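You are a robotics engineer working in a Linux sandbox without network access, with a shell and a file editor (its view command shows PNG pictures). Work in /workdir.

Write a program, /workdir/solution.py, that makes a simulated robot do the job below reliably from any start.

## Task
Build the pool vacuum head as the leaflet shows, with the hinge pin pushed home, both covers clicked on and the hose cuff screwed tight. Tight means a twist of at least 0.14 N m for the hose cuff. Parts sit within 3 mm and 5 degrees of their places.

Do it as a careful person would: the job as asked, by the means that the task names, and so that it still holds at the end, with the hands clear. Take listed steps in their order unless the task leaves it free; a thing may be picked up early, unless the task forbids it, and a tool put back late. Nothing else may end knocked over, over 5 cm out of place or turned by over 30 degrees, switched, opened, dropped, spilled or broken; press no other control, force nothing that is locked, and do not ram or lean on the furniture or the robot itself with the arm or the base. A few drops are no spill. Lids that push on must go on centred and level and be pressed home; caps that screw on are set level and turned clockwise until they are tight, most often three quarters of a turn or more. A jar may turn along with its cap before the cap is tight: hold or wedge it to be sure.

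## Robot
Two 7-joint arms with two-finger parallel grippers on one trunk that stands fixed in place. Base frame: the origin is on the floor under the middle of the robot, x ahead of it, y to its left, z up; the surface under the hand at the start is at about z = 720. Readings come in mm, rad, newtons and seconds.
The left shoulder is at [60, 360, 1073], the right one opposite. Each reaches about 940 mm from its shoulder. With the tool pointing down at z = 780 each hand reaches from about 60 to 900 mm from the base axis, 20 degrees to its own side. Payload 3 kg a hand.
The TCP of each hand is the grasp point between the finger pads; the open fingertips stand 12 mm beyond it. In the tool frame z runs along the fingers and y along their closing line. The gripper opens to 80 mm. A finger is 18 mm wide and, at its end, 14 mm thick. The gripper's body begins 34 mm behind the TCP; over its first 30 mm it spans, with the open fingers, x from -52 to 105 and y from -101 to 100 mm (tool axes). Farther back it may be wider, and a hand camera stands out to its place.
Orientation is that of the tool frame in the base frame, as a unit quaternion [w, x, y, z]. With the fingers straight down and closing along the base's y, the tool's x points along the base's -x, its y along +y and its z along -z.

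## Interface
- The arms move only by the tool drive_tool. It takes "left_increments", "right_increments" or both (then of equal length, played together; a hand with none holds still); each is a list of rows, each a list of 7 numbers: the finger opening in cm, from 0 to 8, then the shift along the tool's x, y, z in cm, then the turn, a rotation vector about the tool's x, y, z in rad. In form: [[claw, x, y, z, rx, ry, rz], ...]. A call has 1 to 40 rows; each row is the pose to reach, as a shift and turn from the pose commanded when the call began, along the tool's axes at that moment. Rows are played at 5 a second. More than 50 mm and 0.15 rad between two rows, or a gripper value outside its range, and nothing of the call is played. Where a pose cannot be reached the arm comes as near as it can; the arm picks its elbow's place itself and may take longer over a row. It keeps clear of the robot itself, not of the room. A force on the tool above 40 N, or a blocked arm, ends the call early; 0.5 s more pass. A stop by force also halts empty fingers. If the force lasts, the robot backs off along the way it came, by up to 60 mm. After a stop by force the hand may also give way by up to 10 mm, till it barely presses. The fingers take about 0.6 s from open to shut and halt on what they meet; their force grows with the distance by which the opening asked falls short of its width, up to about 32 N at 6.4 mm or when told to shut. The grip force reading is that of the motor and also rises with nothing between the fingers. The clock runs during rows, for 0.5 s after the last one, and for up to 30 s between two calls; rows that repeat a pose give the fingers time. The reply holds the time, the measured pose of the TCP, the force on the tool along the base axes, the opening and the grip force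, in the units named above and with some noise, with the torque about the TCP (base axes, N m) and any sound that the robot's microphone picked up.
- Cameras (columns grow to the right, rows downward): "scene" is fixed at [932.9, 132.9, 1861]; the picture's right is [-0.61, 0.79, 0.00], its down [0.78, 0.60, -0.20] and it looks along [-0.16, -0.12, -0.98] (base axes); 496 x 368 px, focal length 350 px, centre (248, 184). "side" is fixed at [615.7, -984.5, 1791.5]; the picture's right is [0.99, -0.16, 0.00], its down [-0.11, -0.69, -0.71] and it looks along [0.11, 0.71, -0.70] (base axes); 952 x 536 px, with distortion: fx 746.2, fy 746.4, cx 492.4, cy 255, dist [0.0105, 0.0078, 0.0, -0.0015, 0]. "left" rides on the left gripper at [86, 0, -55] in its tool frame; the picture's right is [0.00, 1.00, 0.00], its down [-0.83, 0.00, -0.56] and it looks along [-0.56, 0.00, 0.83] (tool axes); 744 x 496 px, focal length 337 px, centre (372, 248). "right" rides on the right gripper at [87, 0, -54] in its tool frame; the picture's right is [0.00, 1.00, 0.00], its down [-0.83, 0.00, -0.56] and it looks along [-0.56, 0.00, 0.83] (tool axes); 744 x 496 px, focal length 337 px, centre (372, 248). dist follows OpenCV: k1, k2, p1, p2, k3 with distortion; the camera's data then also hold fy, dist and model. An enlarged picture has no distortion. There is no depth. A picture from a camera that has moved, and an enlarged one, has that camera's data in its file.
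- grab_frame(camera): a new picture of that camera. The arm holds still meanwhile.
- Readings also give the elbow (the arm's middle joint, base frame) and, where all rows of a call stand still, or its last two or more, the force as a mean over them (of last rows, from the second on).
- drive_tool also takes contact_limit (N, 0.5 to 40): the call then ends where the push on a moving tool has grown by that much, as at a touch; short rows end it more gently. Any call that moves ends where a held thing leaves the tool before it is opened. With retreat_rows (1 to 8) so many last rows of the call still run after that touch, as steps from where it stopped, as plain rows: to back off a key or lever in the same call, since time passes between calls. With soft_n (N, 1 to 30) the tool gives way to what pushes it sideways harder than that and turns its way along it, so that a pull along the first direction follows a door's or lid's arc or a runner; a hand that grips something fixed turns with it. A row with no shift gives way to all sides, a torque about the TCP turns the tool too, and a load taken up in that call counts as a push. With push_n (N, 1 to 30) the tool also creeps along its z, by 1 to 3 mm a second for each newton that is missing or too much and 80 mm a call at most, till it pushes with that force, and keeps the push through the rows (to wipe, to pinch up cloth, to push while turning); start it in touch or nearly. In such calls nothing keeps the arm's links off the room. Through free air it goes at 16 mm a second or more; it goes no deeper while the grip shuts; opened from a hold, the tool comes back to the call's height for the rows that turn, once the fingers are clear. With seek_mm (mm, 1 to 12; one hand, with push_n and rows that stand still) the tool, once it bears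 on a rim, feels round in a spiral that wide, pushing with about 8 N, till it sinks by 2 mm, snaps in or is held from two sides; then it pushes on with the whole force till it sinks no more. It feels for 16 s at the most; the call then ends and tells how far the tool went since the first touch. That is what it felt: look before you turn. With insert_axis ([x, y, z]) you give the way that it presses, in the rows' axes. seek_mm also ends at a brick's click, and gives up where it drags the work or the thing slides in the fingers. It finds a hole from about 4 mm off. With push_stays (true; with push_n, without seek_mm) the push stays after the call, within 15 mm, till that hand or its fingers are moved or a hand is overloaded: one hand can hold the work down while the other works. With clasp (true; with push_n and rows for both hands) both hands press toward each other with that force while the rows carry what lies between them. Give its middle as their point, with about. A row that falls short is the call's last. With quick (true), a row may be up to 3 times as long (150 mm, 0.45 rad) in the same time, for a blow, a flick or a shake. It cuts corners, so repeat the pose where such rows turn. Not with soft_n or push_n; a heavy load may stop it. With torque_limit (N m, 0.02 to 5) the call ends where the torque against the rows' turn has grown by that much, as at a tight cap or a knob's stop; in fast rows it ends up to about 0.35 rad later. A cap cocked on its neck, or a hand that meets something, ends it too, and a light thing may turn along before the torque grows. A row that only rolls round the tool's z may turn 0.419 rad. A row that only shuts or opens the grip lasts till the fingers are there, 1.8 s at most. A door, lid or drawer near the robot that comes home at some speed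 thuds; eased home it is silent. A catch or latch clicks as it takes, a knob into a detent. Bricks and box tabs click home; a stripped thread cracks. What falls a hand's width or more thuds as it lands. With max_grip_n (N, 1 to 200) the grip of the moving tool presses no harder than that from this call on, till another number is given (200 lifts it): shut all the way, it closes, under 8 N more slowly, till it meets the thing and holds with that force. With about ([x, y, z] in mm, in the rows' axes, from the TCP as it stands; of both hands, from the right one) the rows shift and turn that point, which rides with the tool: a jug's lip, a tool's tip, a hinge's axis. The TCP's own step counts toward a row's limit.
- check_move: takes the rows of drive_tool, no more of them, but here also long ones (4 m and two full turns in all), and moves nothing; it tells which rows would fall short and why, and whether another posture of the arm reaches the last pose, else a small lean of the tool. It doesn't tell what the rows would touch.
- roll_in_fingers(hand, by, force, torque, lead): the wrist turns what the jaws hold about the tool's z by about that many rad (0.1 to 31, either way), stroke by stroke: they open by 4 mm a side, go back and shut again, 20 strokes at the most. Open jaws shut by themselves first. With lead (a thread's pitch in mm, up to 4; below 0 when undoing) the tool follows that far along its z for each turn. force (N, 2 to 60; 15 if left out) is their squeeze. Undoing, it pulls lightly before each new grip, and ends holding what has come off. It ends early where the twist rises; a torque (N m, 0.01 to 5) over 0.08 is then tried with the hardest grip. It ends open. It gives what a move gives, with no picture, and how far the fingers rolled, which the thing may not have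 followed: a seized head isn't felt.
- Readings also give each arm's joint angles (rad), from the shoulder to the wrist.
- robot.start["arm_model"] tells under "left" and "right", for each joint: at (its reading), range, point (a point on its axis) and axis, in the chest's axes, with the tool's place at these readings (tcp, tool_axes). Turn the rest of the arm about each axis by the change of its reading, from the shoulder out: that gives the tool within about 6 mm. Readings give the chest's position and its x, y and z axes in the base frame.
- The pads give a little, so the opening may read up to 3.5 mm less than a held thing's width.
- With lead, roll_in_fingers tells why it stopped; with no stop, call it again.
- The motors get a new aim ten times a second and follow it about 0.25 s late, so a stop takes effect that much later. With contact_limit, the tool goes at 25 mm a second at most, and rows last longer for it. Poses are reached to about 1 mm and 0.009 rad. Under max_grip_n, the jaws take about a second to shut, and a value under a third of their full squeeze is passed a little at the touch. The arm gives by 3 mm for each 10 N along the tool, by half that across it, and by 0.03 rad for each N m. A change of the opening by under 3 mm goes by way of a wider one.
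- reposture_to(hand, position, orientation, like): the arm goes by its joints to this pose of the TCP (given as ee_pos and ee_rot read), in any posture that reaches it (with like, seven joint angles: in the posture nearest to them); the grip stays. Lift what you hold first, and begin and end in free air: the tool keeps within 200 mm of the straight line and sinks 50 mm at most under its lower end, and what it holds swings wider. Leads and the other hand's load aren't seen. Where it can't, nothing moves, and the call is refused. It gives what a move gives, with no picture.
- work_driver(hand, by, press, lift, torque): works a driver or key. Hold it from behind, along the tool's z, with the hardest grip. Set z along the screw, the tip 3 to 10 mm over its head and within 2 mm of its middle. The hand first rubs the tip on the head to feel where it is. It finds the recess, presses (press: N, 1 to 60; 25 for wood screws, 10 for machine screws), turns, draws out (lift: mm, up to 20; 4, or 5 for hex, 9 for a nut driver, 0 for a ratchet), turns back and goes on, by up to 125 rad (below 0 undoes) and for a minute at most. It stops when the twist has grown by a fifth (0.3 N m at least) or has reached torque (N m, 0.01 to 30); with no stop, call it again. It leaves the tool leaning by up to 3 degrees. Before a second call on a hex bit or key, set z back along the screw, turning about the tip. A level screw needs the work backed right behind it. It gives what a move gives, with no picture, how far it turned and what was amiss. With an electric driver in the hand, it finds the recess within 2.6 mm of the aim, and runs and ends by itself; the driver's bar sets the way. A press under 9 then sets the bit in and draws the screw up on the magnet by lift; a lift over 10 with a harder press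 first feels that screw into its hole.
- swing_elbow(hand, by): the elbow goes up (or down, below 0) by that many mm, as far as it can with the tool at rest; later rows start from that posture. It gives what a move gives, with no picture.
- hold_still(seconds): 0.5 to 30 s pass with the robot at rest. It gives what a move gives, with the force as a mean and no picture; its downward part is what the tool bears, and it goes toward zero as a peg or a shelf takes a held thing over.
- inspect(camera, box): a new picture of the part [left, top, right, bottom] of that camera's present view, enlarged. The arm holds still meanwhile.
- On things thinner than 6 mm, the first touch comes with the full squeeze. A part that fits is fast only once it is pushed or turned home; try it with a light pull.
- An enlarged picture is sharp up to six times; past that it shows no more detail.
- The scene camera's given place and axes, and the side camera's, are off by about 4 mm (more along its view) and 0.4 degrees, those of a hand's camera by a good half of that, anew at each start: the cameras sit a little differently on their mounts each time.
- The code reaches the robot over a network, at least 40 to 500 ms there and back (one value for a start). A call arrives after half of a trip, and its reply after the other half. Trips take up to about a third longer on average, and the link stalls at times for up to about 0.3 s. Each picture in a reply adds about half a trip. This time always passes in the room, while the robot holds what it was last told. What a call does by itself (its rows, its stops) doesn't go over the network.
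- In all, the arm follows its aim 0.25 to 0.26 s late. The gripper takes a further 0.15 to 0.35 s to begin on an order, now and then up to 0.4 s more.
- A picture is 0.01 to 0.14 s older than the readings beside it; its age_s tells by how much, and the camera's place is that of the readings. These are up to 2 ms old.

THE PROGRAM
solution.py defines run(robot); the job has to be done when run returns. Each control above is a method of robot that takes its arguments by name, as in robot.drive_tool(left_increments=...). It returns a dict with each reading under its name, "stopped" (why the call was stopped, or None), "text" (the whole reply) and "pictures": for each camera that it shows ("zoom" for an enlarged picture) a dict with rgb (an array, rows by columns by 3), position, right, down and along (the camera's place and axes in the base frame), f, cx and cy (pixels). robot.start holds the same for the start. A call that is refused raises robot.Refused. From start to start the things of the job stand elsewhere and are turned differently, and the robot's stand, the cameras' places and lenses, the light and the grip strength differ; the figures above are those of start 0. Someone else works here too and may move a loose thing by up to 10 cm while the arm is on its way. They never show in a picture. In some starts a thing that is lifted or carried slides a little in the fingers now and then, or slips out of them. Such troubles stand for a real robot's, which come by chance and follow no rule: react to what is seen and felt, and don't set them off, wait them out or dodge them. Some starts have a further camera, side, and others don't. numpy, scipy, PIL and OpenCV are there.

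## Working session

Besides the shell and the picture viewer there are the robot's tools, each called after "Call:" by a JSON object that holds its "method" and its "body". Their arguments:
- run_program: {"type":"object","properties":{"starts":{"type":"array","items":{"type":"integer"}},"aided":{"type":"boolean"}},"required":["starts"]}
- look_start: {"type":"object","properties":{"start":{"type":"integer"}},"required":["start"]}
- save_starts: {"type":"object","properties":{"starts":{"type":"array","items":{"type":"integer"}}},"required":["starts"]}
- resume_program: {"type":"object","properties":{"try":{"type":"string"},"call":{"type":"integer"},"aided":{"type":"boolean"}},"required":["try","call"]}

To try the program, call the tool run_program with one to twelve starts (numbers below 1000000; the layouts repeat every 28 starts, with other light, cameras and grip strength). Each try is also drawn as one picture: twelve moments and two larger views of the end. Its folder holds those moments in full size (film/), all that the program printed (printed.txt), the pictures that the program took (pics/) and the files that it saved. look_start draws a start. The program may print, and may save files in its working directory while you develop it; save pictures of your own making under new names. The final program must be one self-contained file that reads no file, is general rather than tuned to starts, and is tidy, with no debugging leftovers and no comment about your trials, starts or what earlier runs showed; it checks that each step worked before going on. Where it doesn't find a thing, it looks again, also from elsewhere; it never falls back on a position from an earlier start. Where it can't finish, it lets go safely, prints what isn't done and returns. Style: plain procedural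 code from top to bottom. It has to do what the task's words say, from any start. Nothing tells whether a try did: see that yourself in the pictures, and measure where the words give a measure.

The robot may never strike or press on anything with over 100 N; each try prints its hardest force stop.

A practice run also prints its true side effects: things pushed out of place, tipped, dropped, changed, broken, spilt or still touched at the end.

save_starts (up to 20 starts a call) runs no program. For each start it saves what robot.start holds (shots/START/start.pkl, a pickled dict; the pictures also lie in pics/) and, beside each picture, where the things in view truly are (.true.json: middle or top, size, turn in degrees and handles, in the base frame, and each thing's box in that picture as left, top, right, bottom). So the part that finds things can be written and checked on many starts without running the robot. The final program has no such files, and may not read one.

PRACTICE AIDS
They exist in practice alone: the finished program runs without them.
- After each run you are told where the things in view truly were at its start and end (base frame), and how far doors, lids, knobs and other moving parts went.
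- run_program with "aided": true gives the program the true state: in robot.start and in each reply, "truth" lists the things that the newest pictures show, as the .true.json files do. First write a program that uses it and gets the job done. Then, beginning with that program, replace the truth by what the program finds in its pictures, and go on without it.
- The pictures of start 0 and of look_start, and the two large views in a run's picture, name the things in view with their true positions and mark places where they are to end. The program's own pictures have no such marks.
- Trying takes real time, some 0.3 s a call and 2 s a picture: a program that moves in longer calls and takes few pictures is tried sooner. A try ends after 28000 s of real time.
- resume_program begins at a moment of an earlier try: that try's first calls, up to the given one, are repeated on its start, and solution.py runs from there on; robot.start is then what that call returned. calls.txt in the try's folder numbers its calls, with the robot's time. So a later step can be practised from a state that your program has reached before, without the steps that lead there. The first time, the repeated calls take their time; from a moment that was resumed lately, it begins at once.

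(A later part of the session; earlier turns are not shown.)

Call:
{"method": "run_program", "body": {"starts": [0,1,2,3,5,6,7,9,10,11,13,15], "aided": true}}

```text
start 0: the program ran to its end; ended at 604 s after 267 calls; force stops 0; side effects: none; picture: runs/033_start0/film.png
truly, at the start (base frame, mm): vacuum head plate middle [746.0, 52.0, 749.0], turned -75.0 degrees; pole handle middle [704.0, -162.0, 733.0], turned -80.0 degrees; hinge pin middle [592.0, -199.0, 730.0], turned -103.0 degrees; vacuum head wheel middle [831.0, -213.0, 748.0], turned -77.0 degrees; ballast weight middle [641.0, 452.0, 728.0], turned -118.0 degrees; vacuum head wheel middle [844.0, -271.0, 748.0], turned -77.0 degrees; ballast weight middle [674.0, 377.0, 728.0], turned -92.0 degrees; vacuum head wheel middle [855.0, -330.0, 748.0], turned -77.0 degrees; ballast weight middle [618.0, 330.0, 728.0], turned -69.0 degrees; vacuum head wheel middle [871.0, -388.0, 748.0], turned -77.0 degrees; ballast weight middle [641.0, 261.0, 728.0], turned -62.0 degrees; wheel cover middle [883.0, 405.0, 730.0], turned -93.0 degrees; wheel cover middle [815.0, 290.0, 730.0], turned -90.0 degrees; hose cuff middle [699.0, -285.0, 748.0], turned -81.0 degrees; wheel rest middle [850.0, -301.0, 725.0], turned -77.0 degrees
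truly, at the end (base frame, mm): vacuum head plate middle [661.0, -8.0, 749.0], turned -91.0 degrees; pole handle middle [720.0, -9.0, 766.0], turned -91.0 degrees; hinge pin middle [661.0, -22.0, 766.0], turned -91.0 degrees; vacuum head wheel middle [831.0, -213.0, 748.0], turned -77.0 degrees; ballast weight middle [641.0, 452.0, 728.0], turned -118.0 degrees; vacuum head wheel middle [844.0, -271.0, 748.0], turned -77.0 degrees; ballast weight middle [674.0, 377.0, 728.0], turned -92.0 degrees; vacuum head wheel middle [856.0, -329.0, 748.0], turned -82.0 degrees; ballast weight middle [618.0, 330.0, 728.0], turned -69.0 degrees; vacuum head wheel middle [817.0, 63.0, 742.0], turned -33.0 degrees; ballast weight middle [641.0, 261.0, 728.0], turned -62.0 degrees; wheel cover middle [883.0, 405.0, 730.0], turned -93.0 degrees; wheel cover middle [815.0, 290.0, 730.0], turned -90.0 degrees; hose cuff middle [699.0, -285.0, 748.0], turned -81.0 degrees; slotted lateral middle [761.0, -552.0, 734.0], turned -87.0 degrees; slotted lateral middle [751.0, -618.0, 734.0], turned -92.0 degrees
Not done: row 1 steps farther than a row can; nothing moved. Left to do: fit a wheel, fit a wheel, fit a wheel, fit a wheel, fit a weight, fit a weight, fit a weight, fit a weight, fit a cover, fit a cover, fit a cuff, tighten the cuff.
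pictures 85 calls 267 real 765 failed fits 14 {'drops': 0, 'surveys': 5, 'inspects': 4, 'installs': 3, 'aside': 2, 'pushes': 2, 'giveup': 0, 'short': 2, 'repost': 4, 'tumbled': 8}

start 1: the program ran to its end; ended at 1331 s after 577 calls; force stops 0; side effects: none; picture: runs/033_start1/film.png
truly, at the start (base frame, mm): vacuum head plate middle [749.0, 59.0, 749.0], turned -77.0 degrees; pole handle middle [667.0, -205.0, 733.0], turned -83.0 degrees; hinge pin middle [626.0, -296.0, 730.0], turned -73.0 degrees; vacuum head wheel middle [894.0, -220.0, 748.0], turned -107.0 degrees; ballast weight middle [709.0, 498.0, 728.0], turned -94.0 degrees; vacuum head wheel middle [876.0, -277.0, 748.0], turned -107.0 degrees; ballast weight middle [618.0, 398.0, 728.0], turned -113.0 degrees; vacuum head wheel middle [856.0, -334.0, 748.0], turned -107.0 degrees; ballast weight middle [676.0, 321.0, 728.0], turned -58.0 degrees; vacuum head wheel middle [841.0, -392.0, 748.0], turned -107.0 degrees; ballast weight middle [679.0, 259.0, 728.0], turned -90.0 degrees; wheel cover middle [926.0, 435.0, 730.0], turned -116.0 degrees; wheel cover middle [834.0, 290.0, 730.0], turned -90.0 degrees; hose cuff middle [739.0, -290.0, 748.0], turned -93.0 degrees; wheel rest middle [866.0, -305.0, 725.0], turned -107.0 degrees
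truly, at the end (base frame, mm): vacuum head plate middle [665.0, -9.0, 749.0], turned -91.0 degrees; pole handle middle [723.0, -9.0, 766.0], turned -91.0 degrees; hinge pin middle [665.0, -23.0, 766.0], turned -90.0 degrees; vacuum head wheel middle [894.0, -220.0, 748.0], turned -107.0 degrees; ballast weight middle [709.0, 498.0, 728.0], turned -94.0 degrees; vacuum head wheel middle [876.0, -277.0, 748.0], turned -107.0 degrees; ballast weight middle [618.0, 398.0, 728.0], turned -113.0 degrees; vacuum head wheel middle [967.0, -99.0, 738.0], turned 166.0 degrees; ballast weight middle [676.0, 321.0, 728.0], turned -58.0 degrees; vacuum head wheel middle [970.0, 71.0, 742.0], turned 94.0 degrees; ballast weight middle [679.0, 259.0, 728.0], turned -90.0 degrees; wheel cover middle [926.0, 435.0, 730.0], turned -116.0 degrees; wheel cover middle [834.0, 290.0, 730.0], turned -90.0 degrees; hose cuff middle [736.0, -289.0, 748.0], turned -93.0 degrees; slotted lateral middle [761.0, -552.0, 734.0], turned -87.0 degrees
pictures 192 calls 577 real 1637 failed fits 34 {'drops': 1, 'surveys': 13, 'inspects': 12, 'installs': 3, 'aside': 11, 'pushes': 4, 'giveup': 0, 'short': 1, 'repost': 17, 'tumbled': 20}

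start 2: the program ran to its end; ended at 2064 s after 841 calls; force stops 0; side effects: vac wheel3 on the floor; picture: runs/033_start2/film.png
truly, at the start (base frame, mm): vacuum head plate middle [793.0, 43.0, 749.0], turned -85.0 degrees; pole handle middle [672.0, -161.0, 733.0], turned -78.0 degrees; hinge pin middle [610.0, -302.0, 730.0], turned -105.0 degrees; vacuum head wheel middle [810.0, -215.0, 748.0], turned -77.0 degrees; ballast weight middle [617.0, 452.0, 728.0], turned -100.0 degrees; vacuum head wheel middle [823.0, -274.0, 748.0], turned -77.0 degrees; ballast weight middle [634.0, 361.0, 728.0], turned -102.0 degrees; vacuum head wheel middle [835.0, -333.0, 748.0], turned -77.0 degrees; ballast weight middle [630.0, 308.0, 728.0], turned -75.0 degrees; vacuum head wheel middle [850.0, -391.0, 748.0], turned -77.0 degrees; ballast weight middle [607.0, 234.0, 728.0], turned -70.0 degrees; wheel cover middle [806.0, 425.0, 730.0], turned -99.0 degrees; wheel cover middle [815.0, 284.0, 730.0], turned -95.0 degrees; hose cuff middle [698.0, -254.0, 748.0], turned -67.0 degrees
truly, at the end (base frame, mm): vacuum head plate middle [656.0, -11.0, 749.0], turned -94.0 degrees; pole handle middle [714.0, -16.0, 766.0], turned -94.0 degrees; hinge pin middle [655.0, -25.0, 766.0], turned -93.0 degrees; vacuum head wheel middle [809.0, -214.0, 748.0], turned -82.0 degrees; ballast weight middle [617.0, 452.0, 728.0], turned -100.0 degrees; vacuum head wheel middle [930.0, -42.0, 738.0], turned -20.0 degrees; ballast weight middle [634.0, 361.0, 728.0], turned -102.0 degrees; vacuum head wheel middle [940.0, 40.0, 742.0], turned -95.0 degrees; ballast weight middle [630.0, 308.0, 728.0], turned -75.0 degrees; vacuum head wheel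 middle [326.0, 292.0, 18.0], turned -93.0 degrees; ballast weight middle [607.0, 234.0, 728.0], turned -70.0 degrees; wheel cover middle [806.0, 425.0, 730.0], turned -99.0 degrees; wheel cover middle [815.0, 284.0, 730.0], turned -95.0 degrees; hose cuff middle [672.0, -253.0, 748.0], turned -68.0 degrees; slotted lateral middle [761.0, -552.0, 734.0], turned -87.0 degrees; slotted lateral middle [751.0, -618.0, 734.0], turned -92.0 degrees
pictures 286 calls 841 real 2339 failed fits 61 {'drops': 0, 'surveys': 22, 'inspects': 21, 'installs': 3, 'aside': 14, 'pushes': 2, 'giveup': 0, 'short': 1, 'repost': 16, 'tumbled': 27}

start 3: the program ran to its end; ended at 668 s after 257 calls; force stops 0; side effects: none; picture: runs/033_start3/film.png
truly, at the start (base frame, mm): vacuum head plate middle [741.0, 26.0, 749.0], turned -89.0 degrees; pole handle middle [648.0, -188.0, 733.0], turned -66.0 degrees; hinge pin middle [604.0, -304.0, 730.0], turned -64.0 degrees; vacuum head wheel middle [847.0, -189.0, 748.0], turned -96.0 degrees; ballast weight middle [619.0, 473.0, 728.0], turned -109.0 degrees; vacuum head wheel middle [841.0, -248.0, 748.0], turned -96.0 degrees; ballast weight middle [646.0, 359.0, 728.0], turned -96.0 degrees; vacuum head wheel middle [833.0, -308.0, 748.0], turned -96.0 degrees; ballast weight middle [670.0, 306.0, 728.0], turned -82.0 degrees; vacuum head wheel middle [830.0, -368.0, 748.0], turned -96.0 degrees; ballast weight middle [682.0, 238.0, 728.0], turned -66.0 degrees; wheel cover middle [892.0, 448.0, 730.0], turned -72.0 degrees; wheel cover middle [823.0, 292.0, 730.0], turned -85.0 degrees; hose cuff middle [719.0, -334.0, 748.0], turned -66.0 degrees
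truly, at the end (base frame, mm): vacuum head plate middle [662.0, -7.0, 749.0], turned -91.0 degrees; pole handle middle [720.0, -9.0, 766.0], turned -91.0 degrees; hinge pin middle [662.0, -21.0, 766.0], turned -91.0 degrees; vacuum head wheel middle [847.0, -189.0, 748.0], turned -96.0 degrees; ballast weight middle [619.0, 473.0, 728.0], turned -109.0 degrees; vacuum head wheel middle [841.0, -248.0, 748.0], turned -96.0 degrees; ballast weight middle [646.0, 359.0, 728.0], turned -96.0 degrees; vacuum head wheel middle [833.0, -308.0, 748.0], turned -96.0 degrees; ballast weight middle [670.0, 306.0, 728.0], turned -82.0 degrees; vacuum head wheel middle [808.0, 71.0, 742.0], turned 158.0 degrees; ballast weight middle [682.0, 238.0, 728.0], turned -66.0 degrees; wheel cover middle [892.0, 448.0, 730.0], turned -72.0 degrees; wheel cover middle [823.0, 292.0, 730.0], turned -85.0 degrees; hose cuff middle [719.0, -334.0, 748.0], turned -66.0 degrees; slotted lateral middle [761.0, -552.0, 734.0], turned -87.0 degrees; slotted lateral middle [751.0, -618.0, 734.0], turned -92.0 degrees
pictures 80 calls 257 real 895 failed fits 6 {'drops': 0, 'surveys': 3, 'inspects': 2, 'installs': 3, 'aside': 6, 'pushes': 2, 'giveup': 0, 'short': 1, 'repost': 3, 'tumbled': 8}

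start 5: the program ran to its end; ended at 818 s after 348 calls; force stops 0; side effects: none; picture: runs/033_start5/film.png
truly, at the start (base frame, mm): vacuum head plate middle [747.0, 54.0, 749.0], turned -84.0 degrees; pole handle middle [705.0, -187.0, 733.0], turned -107.0 degrees; hinge pin middle [605.0, -180.0, 730.0], turned -94.0 degrees; vacuum head wheel middle [827.0, -167.0, 748.0], turned -88.0 degrees; ballast weight middle [616.0, 475.0, 728.0], turned -73.0 degrees; vacuum head wheel middle [830.0, -227.0, 748.0], turned -88.0 degrees; ballast weight middle [632.0, 420.0, 728.0], turned -89.0 degrees; vacuum head wheel middle [830.0, -287.0, 748.0], turned -88.0 degrees; ballast weight middle [651.0, 367.0, 728.0], turned -77.0 degrees; vacuum head wheel middle [834.0, -347.0, 748.0], turned -88.0 degrees; ballast weight middle [634.0, 299.0, 728.0], turned -101.0 degrees; wheel cover middle [822.0, 430.0, 730.0], turned -67.0 degrees; wheel cover middle [802.0, 285.0, 730.0], turned -85.0 degrees; hose cuff middle [727.0, -296.0, 748.0], turned -104.0 degrees; wheel rest middle [830.0, -257.0, 725.0], turned -88.0 degrees; slotted lateral middle [761.0, -552.0, 734.0], turned -87.0 degrees
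truly, at the end (base frame, mm): vacuum head plate middle [663.0, -7.0, 749.0], turned -90.0 degrees; pole handle middle [722.0, -7.0, 766.0], turned -89.0 degrees; hinge pin middle [663.0, -21.0, 766.0], turned -91.0 degrees; vacuum head wheel middle [827.0, -167.0, 748.0], turned -88.0 degrees; ballast weight middle [616.0, 475.0, 728.0], turned -73.0 degrees; vacuum head wheel middle [830.0, -227.0, 748.0], turned -88.0 degrees; ballast weight middle [632.0, 420.0, 728.0], turned -89.0 degrees; vacuum head wheel middle [660.0, -245.0, 742.0], turned -177.0 degrees; ballast weight middle [651.0, 367.0, 728.0], turned -77.0 degrees; vacuum head wheel middle [974.0, -299.0, 738.0], turned 105.0 degrees; ballast weight middle [634.0, 299.0, 728.0], turned -101.0 degrees; wheel cover middle [822.0, 430.0, 730.0], turned -67.0 degrees; wheel cover middle [802.0, 285.0, 730.0], turned -85.0 degrees; hose cuff middle [726.0, -297.0, 748.0], turned -105.0 degrees; slotted lateral middle [761.0, -552.0, 734.0], turned -87.0 degrees; slotted lateral middle [751.0, -618.0, 734.0], turned -92.0 degrees
pictures 119 calls 348 real 1093 failed fits 20 {'drops': 0, 'surveys': 10, 'inspects': 9, 'installs': 3, 'aside': 8, 'pushes': 3, 'giveup': 0, 'short': 1, 'repost': 5, 'tumbled': 8}

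start 6: the program ran to its end; ended at 932 s after 375 calls; force stops 0; side effects: none; picture: runs/033_start6/film.png
truly, at the start (base frame, mm): vacuum head plate middle [741.0, 59.0, 749.0], turned -81.0 degrees; pole handle middle [648.0, -169.0, 733.0], turned -67.0 degrees; hinge pin middle [602.0, -309.0, 730.0], turned -65.0 degrees; vacuum head wheel middle [930.0, -213.0, 748.0], turned -114.0 degrees; ballast weight middle [649.0, 430.0, 728.0], turned -75.0 degrees; vacuum head wheel middle [906.0, -268.0, 748.0], turned -114.0 degrees; ballast weight middle [629.0, 384.0, 728.0], turned -80.0 degrees; vacuum head wheel middle [880.0, -322.0, 748.0], turned -114.0 degrees; ballast weight middle [626.0, 326.0, 728.0], turned -94.0 degrees; vacuum head wheel middle [858.0, -378.0, 748.0], turned -114.0 degrees; ballast weight middle [611.0, 279.0, 728.0], turned -90.0 degrees; wheel cover middle [811.0, 455.0, 730.0], turned -103.0 degrees; wheel cover middle [807.0, 296.0, 730.0], turned -90.0 degrees; hose cuff middle [694.0, -256.0, 748.0], turned -106.0 degrees; wheel rest middle [893.0, -295.0, 725.0], turned -114.0 degrees; slotted lateral middle [761.0, -552.0, 734.0], turned -87.0 degrees
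truly, at the end (base frame, mm): vacuum head plate middle [659.0, -8.0, 749.0], turned -89.0 degrees; pole handle middle [718.0, -7.0, 766.0], turned -88.0 degrees; hinge pin middle [659.0, -22.0, 766.0], turned -89.0 degrees; vacuum head wheel middle [808.0, 97.0, 742.0], turned 158.0 degrees; ballast weight middle [649.0, 430.0, 728.0], turned -75.0 degrees; vacuum head wheel middle [906.0, -268.0, 748.0], turned -114.0 degrees; ballast weight middle [629.0, 384.0, 728.0], turned -80.0 degrees; vacuum head wheel middle [880.0, -322.0, 748.0], turned -114.0 degrees; ballast weight middle [626.0, 326.0, 728.0], turned -94.0 degrees; vacuum head wheel middle [855.0, -381.0, 748.0], turned -112.0 degrees; ballast weight middle [611.0, 279.0, 728.0], turned -90.0 degrees; wheel cover middle [811.0, 455.0, 730.0], turned -103.0 degrees; wheel cover middle [807.0, 296.0, 730.0], turned -90.0 degrees; hose cuff middle [694.0, -256.0, 748.0], turned -106.0 degrees; slotted lateral middle [761.0, -552.0, 734.0], turned -87.0 degrees; slotted lateral middle [751.0, -618.0, 734.0], turned -92.0 degrees
Not done: row 1 steps farther than a row can; nothing moved. Left to do: fit a wheel, fit a wheel, fit a wheel, fit a wheel, fit a weight, fit a weight, fit a weight, fit a weight, fit a cover, fit a cover, fit a cuff, tighten the cuff.
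pictures 120 calls 375 real 1112 failed fits 24 {'drops': 0, 'surveys': 7, 'inspects': 6, 'installs': 3, 'aside': 4, 'pushes': 2, 'giveup': 1, 'short': 4, 'repost': 9, 'tumbled': 12}

start 7: the program ran to its end; ended at 3618 s after 1643 calls; force stops 0; side effects: vac wheel2 on the floor; vac wheel3 on the floor; picture: runs/033_start7/film.png
truly, at the start (base frame, mm): vacuum head plate middle [789.0, 45.0, 749.0], turned -102.0 degrees; pole handle middle [671.0, -185.0, 733.0], turned -83.0 degrees; hinge pin middle [669.0, -314.0, 730.0], turned -82.0 degrees; vacuum head wheel middle [821.0, -225.0, 748.0], turned -87.0 degrees; ballast weight middle [616.0, 428.0, 728.0], turned -102.0 degrees; vacuum head wheel middle [824.0, -285.0, 748.0], turned -87.0 degrees; ballast weight middle [650.0, 383.0, 728.0], turned -80.0 degrees; vacuum head wheel middle [825.0, -345.0, 748.0], turned -87.0 degrees; ballast weight middle [613.0, 311.0, 728.0], turned -88.0 degrees; vacuum head wheel middle [830.0, -405.0, 748.0], turned -87.0 degrees; ballast weight middle [608.0, 219.0, 728.0], turned -92.0 degrees; wheel cover middle [802.0, 460.0, 730.0], turned -105.0 degrees; wheel cover middle [803.0, 305.0, 730.0], turned -108.0 degrees; hose cuff middle [746.0, -320.0, 748.0], turned -125.0 degrees
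truly, at the end (base frame, mm): vacuum head plate middle [656.0, -10.0, 749.0], turned -89.0 degrees; pole handle middle [714.0, -9.0, 766.0], turned -88.0 degrees; hinge pin middle [656.0, -24.0, 766.0], turned -89.0 degrees; vacuum head wheel middle [822.0, -225.0, 748.0], turned -87.0 degrees; ballast weight middle [616.0, 428.0, 728.0], turned -102.0 degrees; vacuum head wheel middle [792.0, -522.0, 742.0], turned 178.0 degrees; ballast weight middle [650.0, 383.0, 728.0], turned -80.0 degrees; vacuum head wheel middle [-319.0, -1455.0, 22.0], turned -42.0 degrees; ballast weight middle [613.0, 311.0, 728.0], turned -88.0 degrees; vacuum head wheel middle [217.0, -147.0, 22.0], turned -97.0 degrees; ballast weight middle [607.0, 219.0, 728.0], turned -92.0 degrees; wheel cover middle [802.0, 460.0, 730.0], turned -105.0 degrees; wheel cover middle [803.0, 305.0, 730.0], turned -108.0 degrees; hose cuff middle [724.0, -335.0, 748.0], turned -135.0 degrees; slotted lateral middle [761.0, -558.0, 734.0], turned -92.0 degrees; slotted lateral middle [751.0, -618.0, 734.0], turned -92.0 degrees
pictures 582 calls 1643 real 3311 failed fits 103 {'drops': 0, 'surveys': 31, 'inspects': 30, 'installs': 3, 'aside': 12, 'pushes': 4, 'giveup': 0, 'short': 1, 'repost': 37, 'tumbled': 85}

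start 9: the program ran to its end; ended at 335 s after 160 calls; force stops 0; side effects: none; picture: runs/033_start9/film.png
truly, at the start (base frame, mm): vacuum head plate middle [748.0, 43.0, 749.0], turned -82.0 degrees; pole handle middle [691.0, -192.0, 733.0], turned -95.0 degrees; hinge pin middle [609.0, -297.0, 730.0], turned -67.0 degrees; vacuum head wheel middle [814.0, -224.0, 748.0], turned -69.0 degrees; ballast weight middle [667.0, 434.0, 728.0], turned -79.0 degrees; vacuum head wheel middle [835.0, -281.0, 748.0], turned -69.0 degrees; ballast weight middle [672.0, 359.0, 728.0], turned -88.0 degrees; vacuum head wheel middle [854.0, -337.0, 748.0], turned -69.0 degrees; ballast weight middle [608.0, 301.0, 728.0], turned -83.0 degrees; vacuum head wheel middle [878.0, -393.0, 748.0], turned -69.0 degrees; ballast weight middle [621.0, 233.0, 728.0], turned -95.0 degrees; wheel cover middle [860.0, 428.0, 730.0], turned -93.0 degrees; wheel cover middle [842.0, 296.0, 730.0], turned -91.0 degrees; hose cuff middle [699.0, -287.0, 748.0], turned -57.0 degrees; slotted lateral middle [766.0, -691.0, 734.0], turned -89.0 degrees; slotted lateral middle [751.0, -618.0, 734.0], turned -92.0 degrees
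truly, at the end (base frame, mm): vacuum head plate middle [659.0, -5.0, 749.0], turned -90.0 degrees; pole handle middle [717.0, -4.0, 766.0], turned -90.0 degrees; hinge pin middle [659.0, -19.0, 766.0], turned -89.0 degrees; vacuum head wheel middle [814.0, -224.0, 748.0], turned -69.0 degrees; ballast weight middle [667.0, 434.0, 728.0], turned -79.0 degrees; vacuum head wheel middle [835.0, -281.0, 748.0], turned -69.0 degrees; ballast weight middle [672.0, 359.0, 728.0], turned -88.0 degrees; vacuum head wheel middle [854.0, -337.0, 748.0], turned -69.0 degrees; ballast weight middle [608.0, 301.0, 728.0], turned -83.0 degrees; vacuum head wheel middle [886.0, -385.0, 746.0], turned 18.0 degrees; ballast weight middle [621.0, 233.0, 728.0], turned -95.0 degrees; wheel cover middle [860.0, 428.0, 730.0], turned -93.0 degrees; wheel cover middle [842.0, 296.0, 730.0], turned -91.0 degrees; hose cuff middle [699.0, -287.0, 748.0], turned -57.0 degrees; slotted lateral middle [761.0, -552.0, 734.0], turned -87.0 degrees; slotted lateral middle [751.0, -618.0, 734.0], turned -92.0 degrees
Not done: row 1 steps farther than a row can; nothing moved. Left to do: fit a wheel, fit a wheel, fit a wheel, fit a wheel, fit a weight, fit a weight, fit a weight, fit a weight, fit a cover, fit a cover, fit a cuff, tighten the cuff.
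pictures 49 calls 160 real 462 failed fits 8 {'drops': 0, 'surveys': 3, 'inspects': 2, 'installs': 3, 'aside': 0, 'pushes': 2, 'giveup': 0, 'short': 2, 'repost': 6, 'tumbled': 2}

start 10: the program ran to its end; ended at 1589 s after 618 calls; force stops 0; side effects: none; picture: runs/033_start10/film.png
truly, at the start (base frame, mm): vacuum head plate middle [792.0, 67.0, 749.0], turned -82.0 degrees; pole handle middle [687.0, -140.0, 733.0], turned -91.0 degrees; hinge pin middle [701.0, -324.0, 730.0], turned -93.0 degrees; vacuum head wheel middle [813.0, -193.0, 748.0], turned -74.0 degrees; ballast weight middle [649.0, 441.0, 728.0], turned -91.0 degrees; vacuum head wheel middle [829.0, -251.0, 748.0], turned -74.0 degrees; ballast weight middle [626.0, 378.0, 728.0], turned -73.0 degrees; vacuum head wheel middle [843.0, -309.0, 748.0], turned -74.0 degrees; ballast weight middle [613.0, 206.0, 728.0], turned -78.0 degrees; vacuum head wheel middle [862.0, -366.0, 748.0], turned -74.0 degrees; ballast weight middle [626.0, 271.0, 728.0], turned -120.0 degrees; wheel cover middle [815.0, 456.0, 730.0], turned -106.0 degrees; wheel cover middle [804.0, 309.0, 730.0], turned -97.0 degrees; hose cuff middle [667.0, -195.0, 748.0], turned -88.0 degrees; wheel rest middle [836.0, -280.0, 725.0], turned -74.0 degrees
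truly, at the end (base frame, mm): vacuum head plate middle [654.0, -9.0, 749.0], turned -94.0 degrees; pole handle middle [713.0, -13.0, 766.0], turned -95.0 degrees; hinge pin middle [653.0, -23.0, 766.0], turned -94.0 degrees; vacuum head wheel middle [809.0, -185.0, 748.0], turned -78.0 degrees; ballast weight middle [649.0, 441.0, 728.0], turned -91.0 degrees; vacuum head wheel middle [818.0, -221.0, 748.0], turned -57.0 degrees; ballast weight middle [626.0, 378.0, 728.0], turned -73.0 degrees; vacuum head wheel middle [688.0, 60.0, 756.0], turned -172.0 degrees; ballast weight middle [613.0, 206.0, 728.0], turned -78.0 degrees; vacuum head wheel middle [984.0, -164.0, 738.0], turned -157.0 degrees; ballast weight middle [626.0, 271.0, 728.0], turned -120.0 degrees; wheel cover middle [815.0, 456.0, 730.0], turned -106.0 degrees; wheel cover middle [804.0, 309.0, 730.0], turned -97.0 degrees; hose cuff middle [671.0, -230.0, 748.0], turned -88.0 degrees; slotted lateral middle [761.0, -552.0, 734.0], turned -87.0 degrees; slotted lateral middle [751.0, -618.0, 734.0], turned -92.0 degrees
pictures 243 calls 618 real 1849 failed fits 75 {'drops': 0, 'surveys': 7, 'inspects': 5, 'installs': 5, 'aside': 3, 'pushes': 2, 'giveup': 0, 'short': 1, 'repost': 10, 'tumbled': 59}

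start 11: the program ran to its end; ended at 1127 s after 417 calls; force stops 0; side effects: none; picture: runs/033_start11/film.png
truly, at the start (base frame, mm): vacuum head plate middle [772.0, 46.0, 749.0], turned -85.0 degrees; pole handle middle [651.0, -157.0, 733.0], turned -98.0 degrees; hinge pin middle [599.0, -253.0, 730.0], turned -86.0 degrees; vacuum head wheel middle [873.0, -199.0, 748.0], turned -97.0 degrees; ballast weight middle [653.0, 471.0, 728.0], turned -59.0 degrees; vacuum head wheel middle [866.0, -259.0, 748.0], turned -97.0 degrees; ballast weight middle [631.0, 360.0, 728.0], turned -80.0 degrees; vacuum head wheel middle [856.0, -318.0, 748.0], turned -97.0 degrees; ballast weight middle [604.0, 312.0, 728.0], turned -77.0 degrees; vacuum head wheel middle [851.0, -378.0, 748.0], turned -97.0 degrees; ballast weight middle [683.0, 280.0, 728.0], turned -132.0 degrees; wheel cover middle [810.0, 436.0, 730.0], turned -82.0 degrees; wheel cover middle [846.0, 302.0, 730.0], turned -80.0 degrees; hose cuff middle [694.0, -236.0, 748.0], turned -97.0 degrees; wheel rest middle [861.0, -289.0, 725.0], turned -97.0 degrees
truly, at the end (base frame, mm): vacuum head plate middle [661.0, -11.0, 749.0], turned -91.0 degrees; pole handle middle [719.0, -12.0, 766.0], turned -91.0 degrees; hinge pin middle [660.0, -26.0, 766.0], turned -91.0 degrees; vacuum head wheel middle [873.0, -199.0, 748.0], turned -97.0 degrees; ballast weight middle [653.0, 471.0, 728.0], turned -59.0 degrees; vacuum head wheel middle [866.0, -259.0, 748.0], turned -97.0 degrees; ballast weight middle [631.0, 360.0, 728.0], turned -80.0 degrees; vacuum head wheel middle [856.0, -318.0, 748.0], turned -98.0 degrees; ballast weight middle [604.0, 312.0, 728.0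], turned -77.0 degrees; vacuum head wheel middle [689.0, -45.0, 752.0], turned -124.0 degrees; ballast weight middle [683.0, 280.0, 728.0], turned -132.0 degrees; wheel cover middle [810.0, 436.0, 730.0], turned -82.0 degrees; wheel cover middle [846.0, 302.0, 730.0], turned -80.0 degrees; hose cuff middle [691.0, -231.0, 748.0], turned -102.0 degrees; slotted lateral middle [761.0, -552.0, 734.0], turned -87.0 degrees; slotted lateral middle [751.0, -618.0, 734.0], turned -92.0 degrees
pictures 149 calls 417 real 1564 failed fits 36 {'drops': 0, 'surveys': 10, 'inspects': 9, 'installs': 4, 'aside': 7, 'pushes': 3, 'giveup': 0, 'short': 1, 'repost': 17, 'tumbled': 17}

start 13: the program ran to its end; ended at 820 s after 322 calls; force stops 0; side effects: none; picture: runs/033_start13/film.png
truly, at the start (base frame, mm): vacuum head plate middle [794.0, 43.0, 749.0], turned -77.0 degrees; pole handle middle [719.0, -212.0, 733.0], turned -90.0 degrees; hinge pin middle [614.0, -274.0, 730.0], turned -106.0 degrees; vacuum head wheel middle [908.0, -192.0, 748.0], turned -107.0 degrees; ballast weight middle [640.0, 477.0, 728.0], turned -93.0 degrees; vacuum head wheel middle [891.0, -249.0, 748.0], turned -107.0 degrees; ballast weight middle [659.0, 363.0, 728.0], turned -87.0 degrees; vacuum head wheel middle [871.0, -306.0, 748.0], turned -107.0 degrees; ballast weight middle [679.0, 301.0, 728.0], turned -86.0 degrees; vacuum head wheel middle [856.0, -364.0, 748.0], turned -107.0 degrees; ballast weight middle [619.0, 239.0, 728.0], turned -114.0 degrees; wheel cover middle [833.0, 442.0, 730.0], turned -104.0 degrees; wheel cover middle [845.0, 302.0, 730.0], turned -90.0 degrees; hose cuff middle [740.0, -316.0, 748.0], turned -91.0 degrees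; wheel rest middle [881.0, -278.0, 725.0], turned -107.0 degrees; slotted lateral middle [761.0, -552.0, 734.0], turned -87.0 degrees
truly, at the end (base frame, mm): vacuum head plate middle [658.0, -8.0, 749.0], turned -91.0 degrees; pole handle middle [716.0, -10.0, 766.0], turned -91.0 degrees; hinge pin middle [658.0, -22.0, 766.0], turned -92.0 degrees; vacuum head wheel middle [908.0, -192.0, 748.0], turned -107.0 degrees; ballast weight middle [640.0, 477.0, 728.0], turned -93.0 degrees; vacuum head wheel middle [891.0, -249.0, 748.0], turned -107.0 degrees; ballast weight middle [659.0, 363.0, 728.0], turned -87.0 degrees; vacuum head wheel middle [871.0, -306.0, 748.0], turned -107.0 degrees; ballast weight middle [679.0, 301.0, 728.0], turned -86.0 degrees; vacuum head wheel middle [810.0, -98.0, 738.0], turned -136.0 degrees; ballast weight middle [619.0, 239.0, 728.0], turned -114.0 degrees; wheel cover middle [833.0, 442.0, 730.0], turned -104.0 degrees; wheel cover middle [845.0, 302.0, 730.0], turned -90.0 degrees; hose cuff middle [740.0, -316.0, 748.0], turned -91.0 degrees; slotted lateral middle [761.0, -552.0, 734.0], turned -87.0 degrees; slotted lateral middle [751.0, -618.0, 734.0], turned -92.0 degrees
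pictures 98 calls 322 real 1008 failed fits 10 {'drops': 0, 'surveys': 5, 'inspects': 3, 'installs': 5, 'aside': 6, 'pushes': 3, 'giveup': 1, 'short': 0, 'repost': 7, 'tumbled': 10}

start 15: the program ran to its end; ended at 1447 s after 602 calls; force stops 0; side effects: none; picture: runs/033_start15/film.png
truly, at the start (base frame, mm): vacuum head plate middle [737.0, 30.0, 749.0], turned -92.0 degrees; pole handle middle [711.0, -186.0, 733.0], turned -112.0 degrees; hinge pin middle [617.0, -287.0, 730.0], turned -69.0 degrees; vacuum head wheel middle [855.0, -185.0, 748.0], turned -89.0 degrees; ballast weight middle [661.0, 447.0, 728.0], turned -82.0 degrees; vacuum head wheel middle [856.0, -245.0, 748.0], turned -89.0 degrees; ballast weight middle [675.0, 359.0, 728.0], turned -88.0 degrees; vacuum head wheel middle [855.0, -305.0, 748.0], turned -89.0 degrees; ballast weight middle [637.0, 306.0, 728.0], turned -89.0 degrees; vacuum head wheel middle [859.0, -365.0, 748.0], turned -89.0 degrees; ballast weight middle [663.0, 261.0, 728.0], turned -73.0 degrees; wheel cover middle [812.0, 418.0, 730.0], turned -97.0 degrees; wheel cover middle [823.0, 255.0, 730.0], turned -93.0 degrees; hose cuff middle [696.0, -324.0, 748.0], turned -74.0 degrees; wheel rest middle [856.0, -275.0, 725.0], turned -89.0 degrees; slotted lateral middle [761.0, -552.0, 734.0], turned -87.0 degrees
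truly, at the end (base frame, mm): vacuum head plate middle [664.0, -8.0, 749.0], turned -91.0 degrees; pole handle middle [722.0, -7.0, 766.0], turned -90.0 degrees; hinge pin middle [663.0, -22.0, 766.0], turned -91.0 degrees; vacuum head wheel middle [855.0, -185.0, 748.0], turned -89.0 degrees; ballast weight middle [661.0, 447.0, 728.0], turned -82.0 degrees; vacuum head wheel middle [856.0, -245.0, 748.0], turned -89.0 degrees; ballast weight middle [675.0, 359.0, 728.0], turned -88.0 degrees; vacuum head wheel middle [855.0, -305.0, 748.0], turned -89.0 degrees; ballast weight middle [637.0, 306.0, 728.0], turned -89.0 degrees; vacuum head wheel middle [631.0, 41.0, 753.0], turned -126.0 degrees; ballast weight middle [663.0, 261.0, 728.0], turned -73.0 degrees; wheel cover middle [812.0, 418.0, 730.0], turned -97.0 degrees; wheel cover middle [823.0, 255.0, 730.0], turned -93.0 degrees; hose cuff middle [681.0, -262.0, 748.0], turned -73.0 degrees; slotted lateral middle [761.0, -552.0, 734.0], turned -87.0 degrees; slotted lateral middle [751.0, -618.0, 734.0], turned -92.0 degrees
pictures 228 calls 602 real 1697 failed fits 89 {'drops': 0, 'surveys': 16, 'inspects': 15, 'installs': 4, 'aside': 9, 'pushes': 2, 'giveup': 0, 'short': 4, 'repost': 13, 'tumbled': 35}
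```

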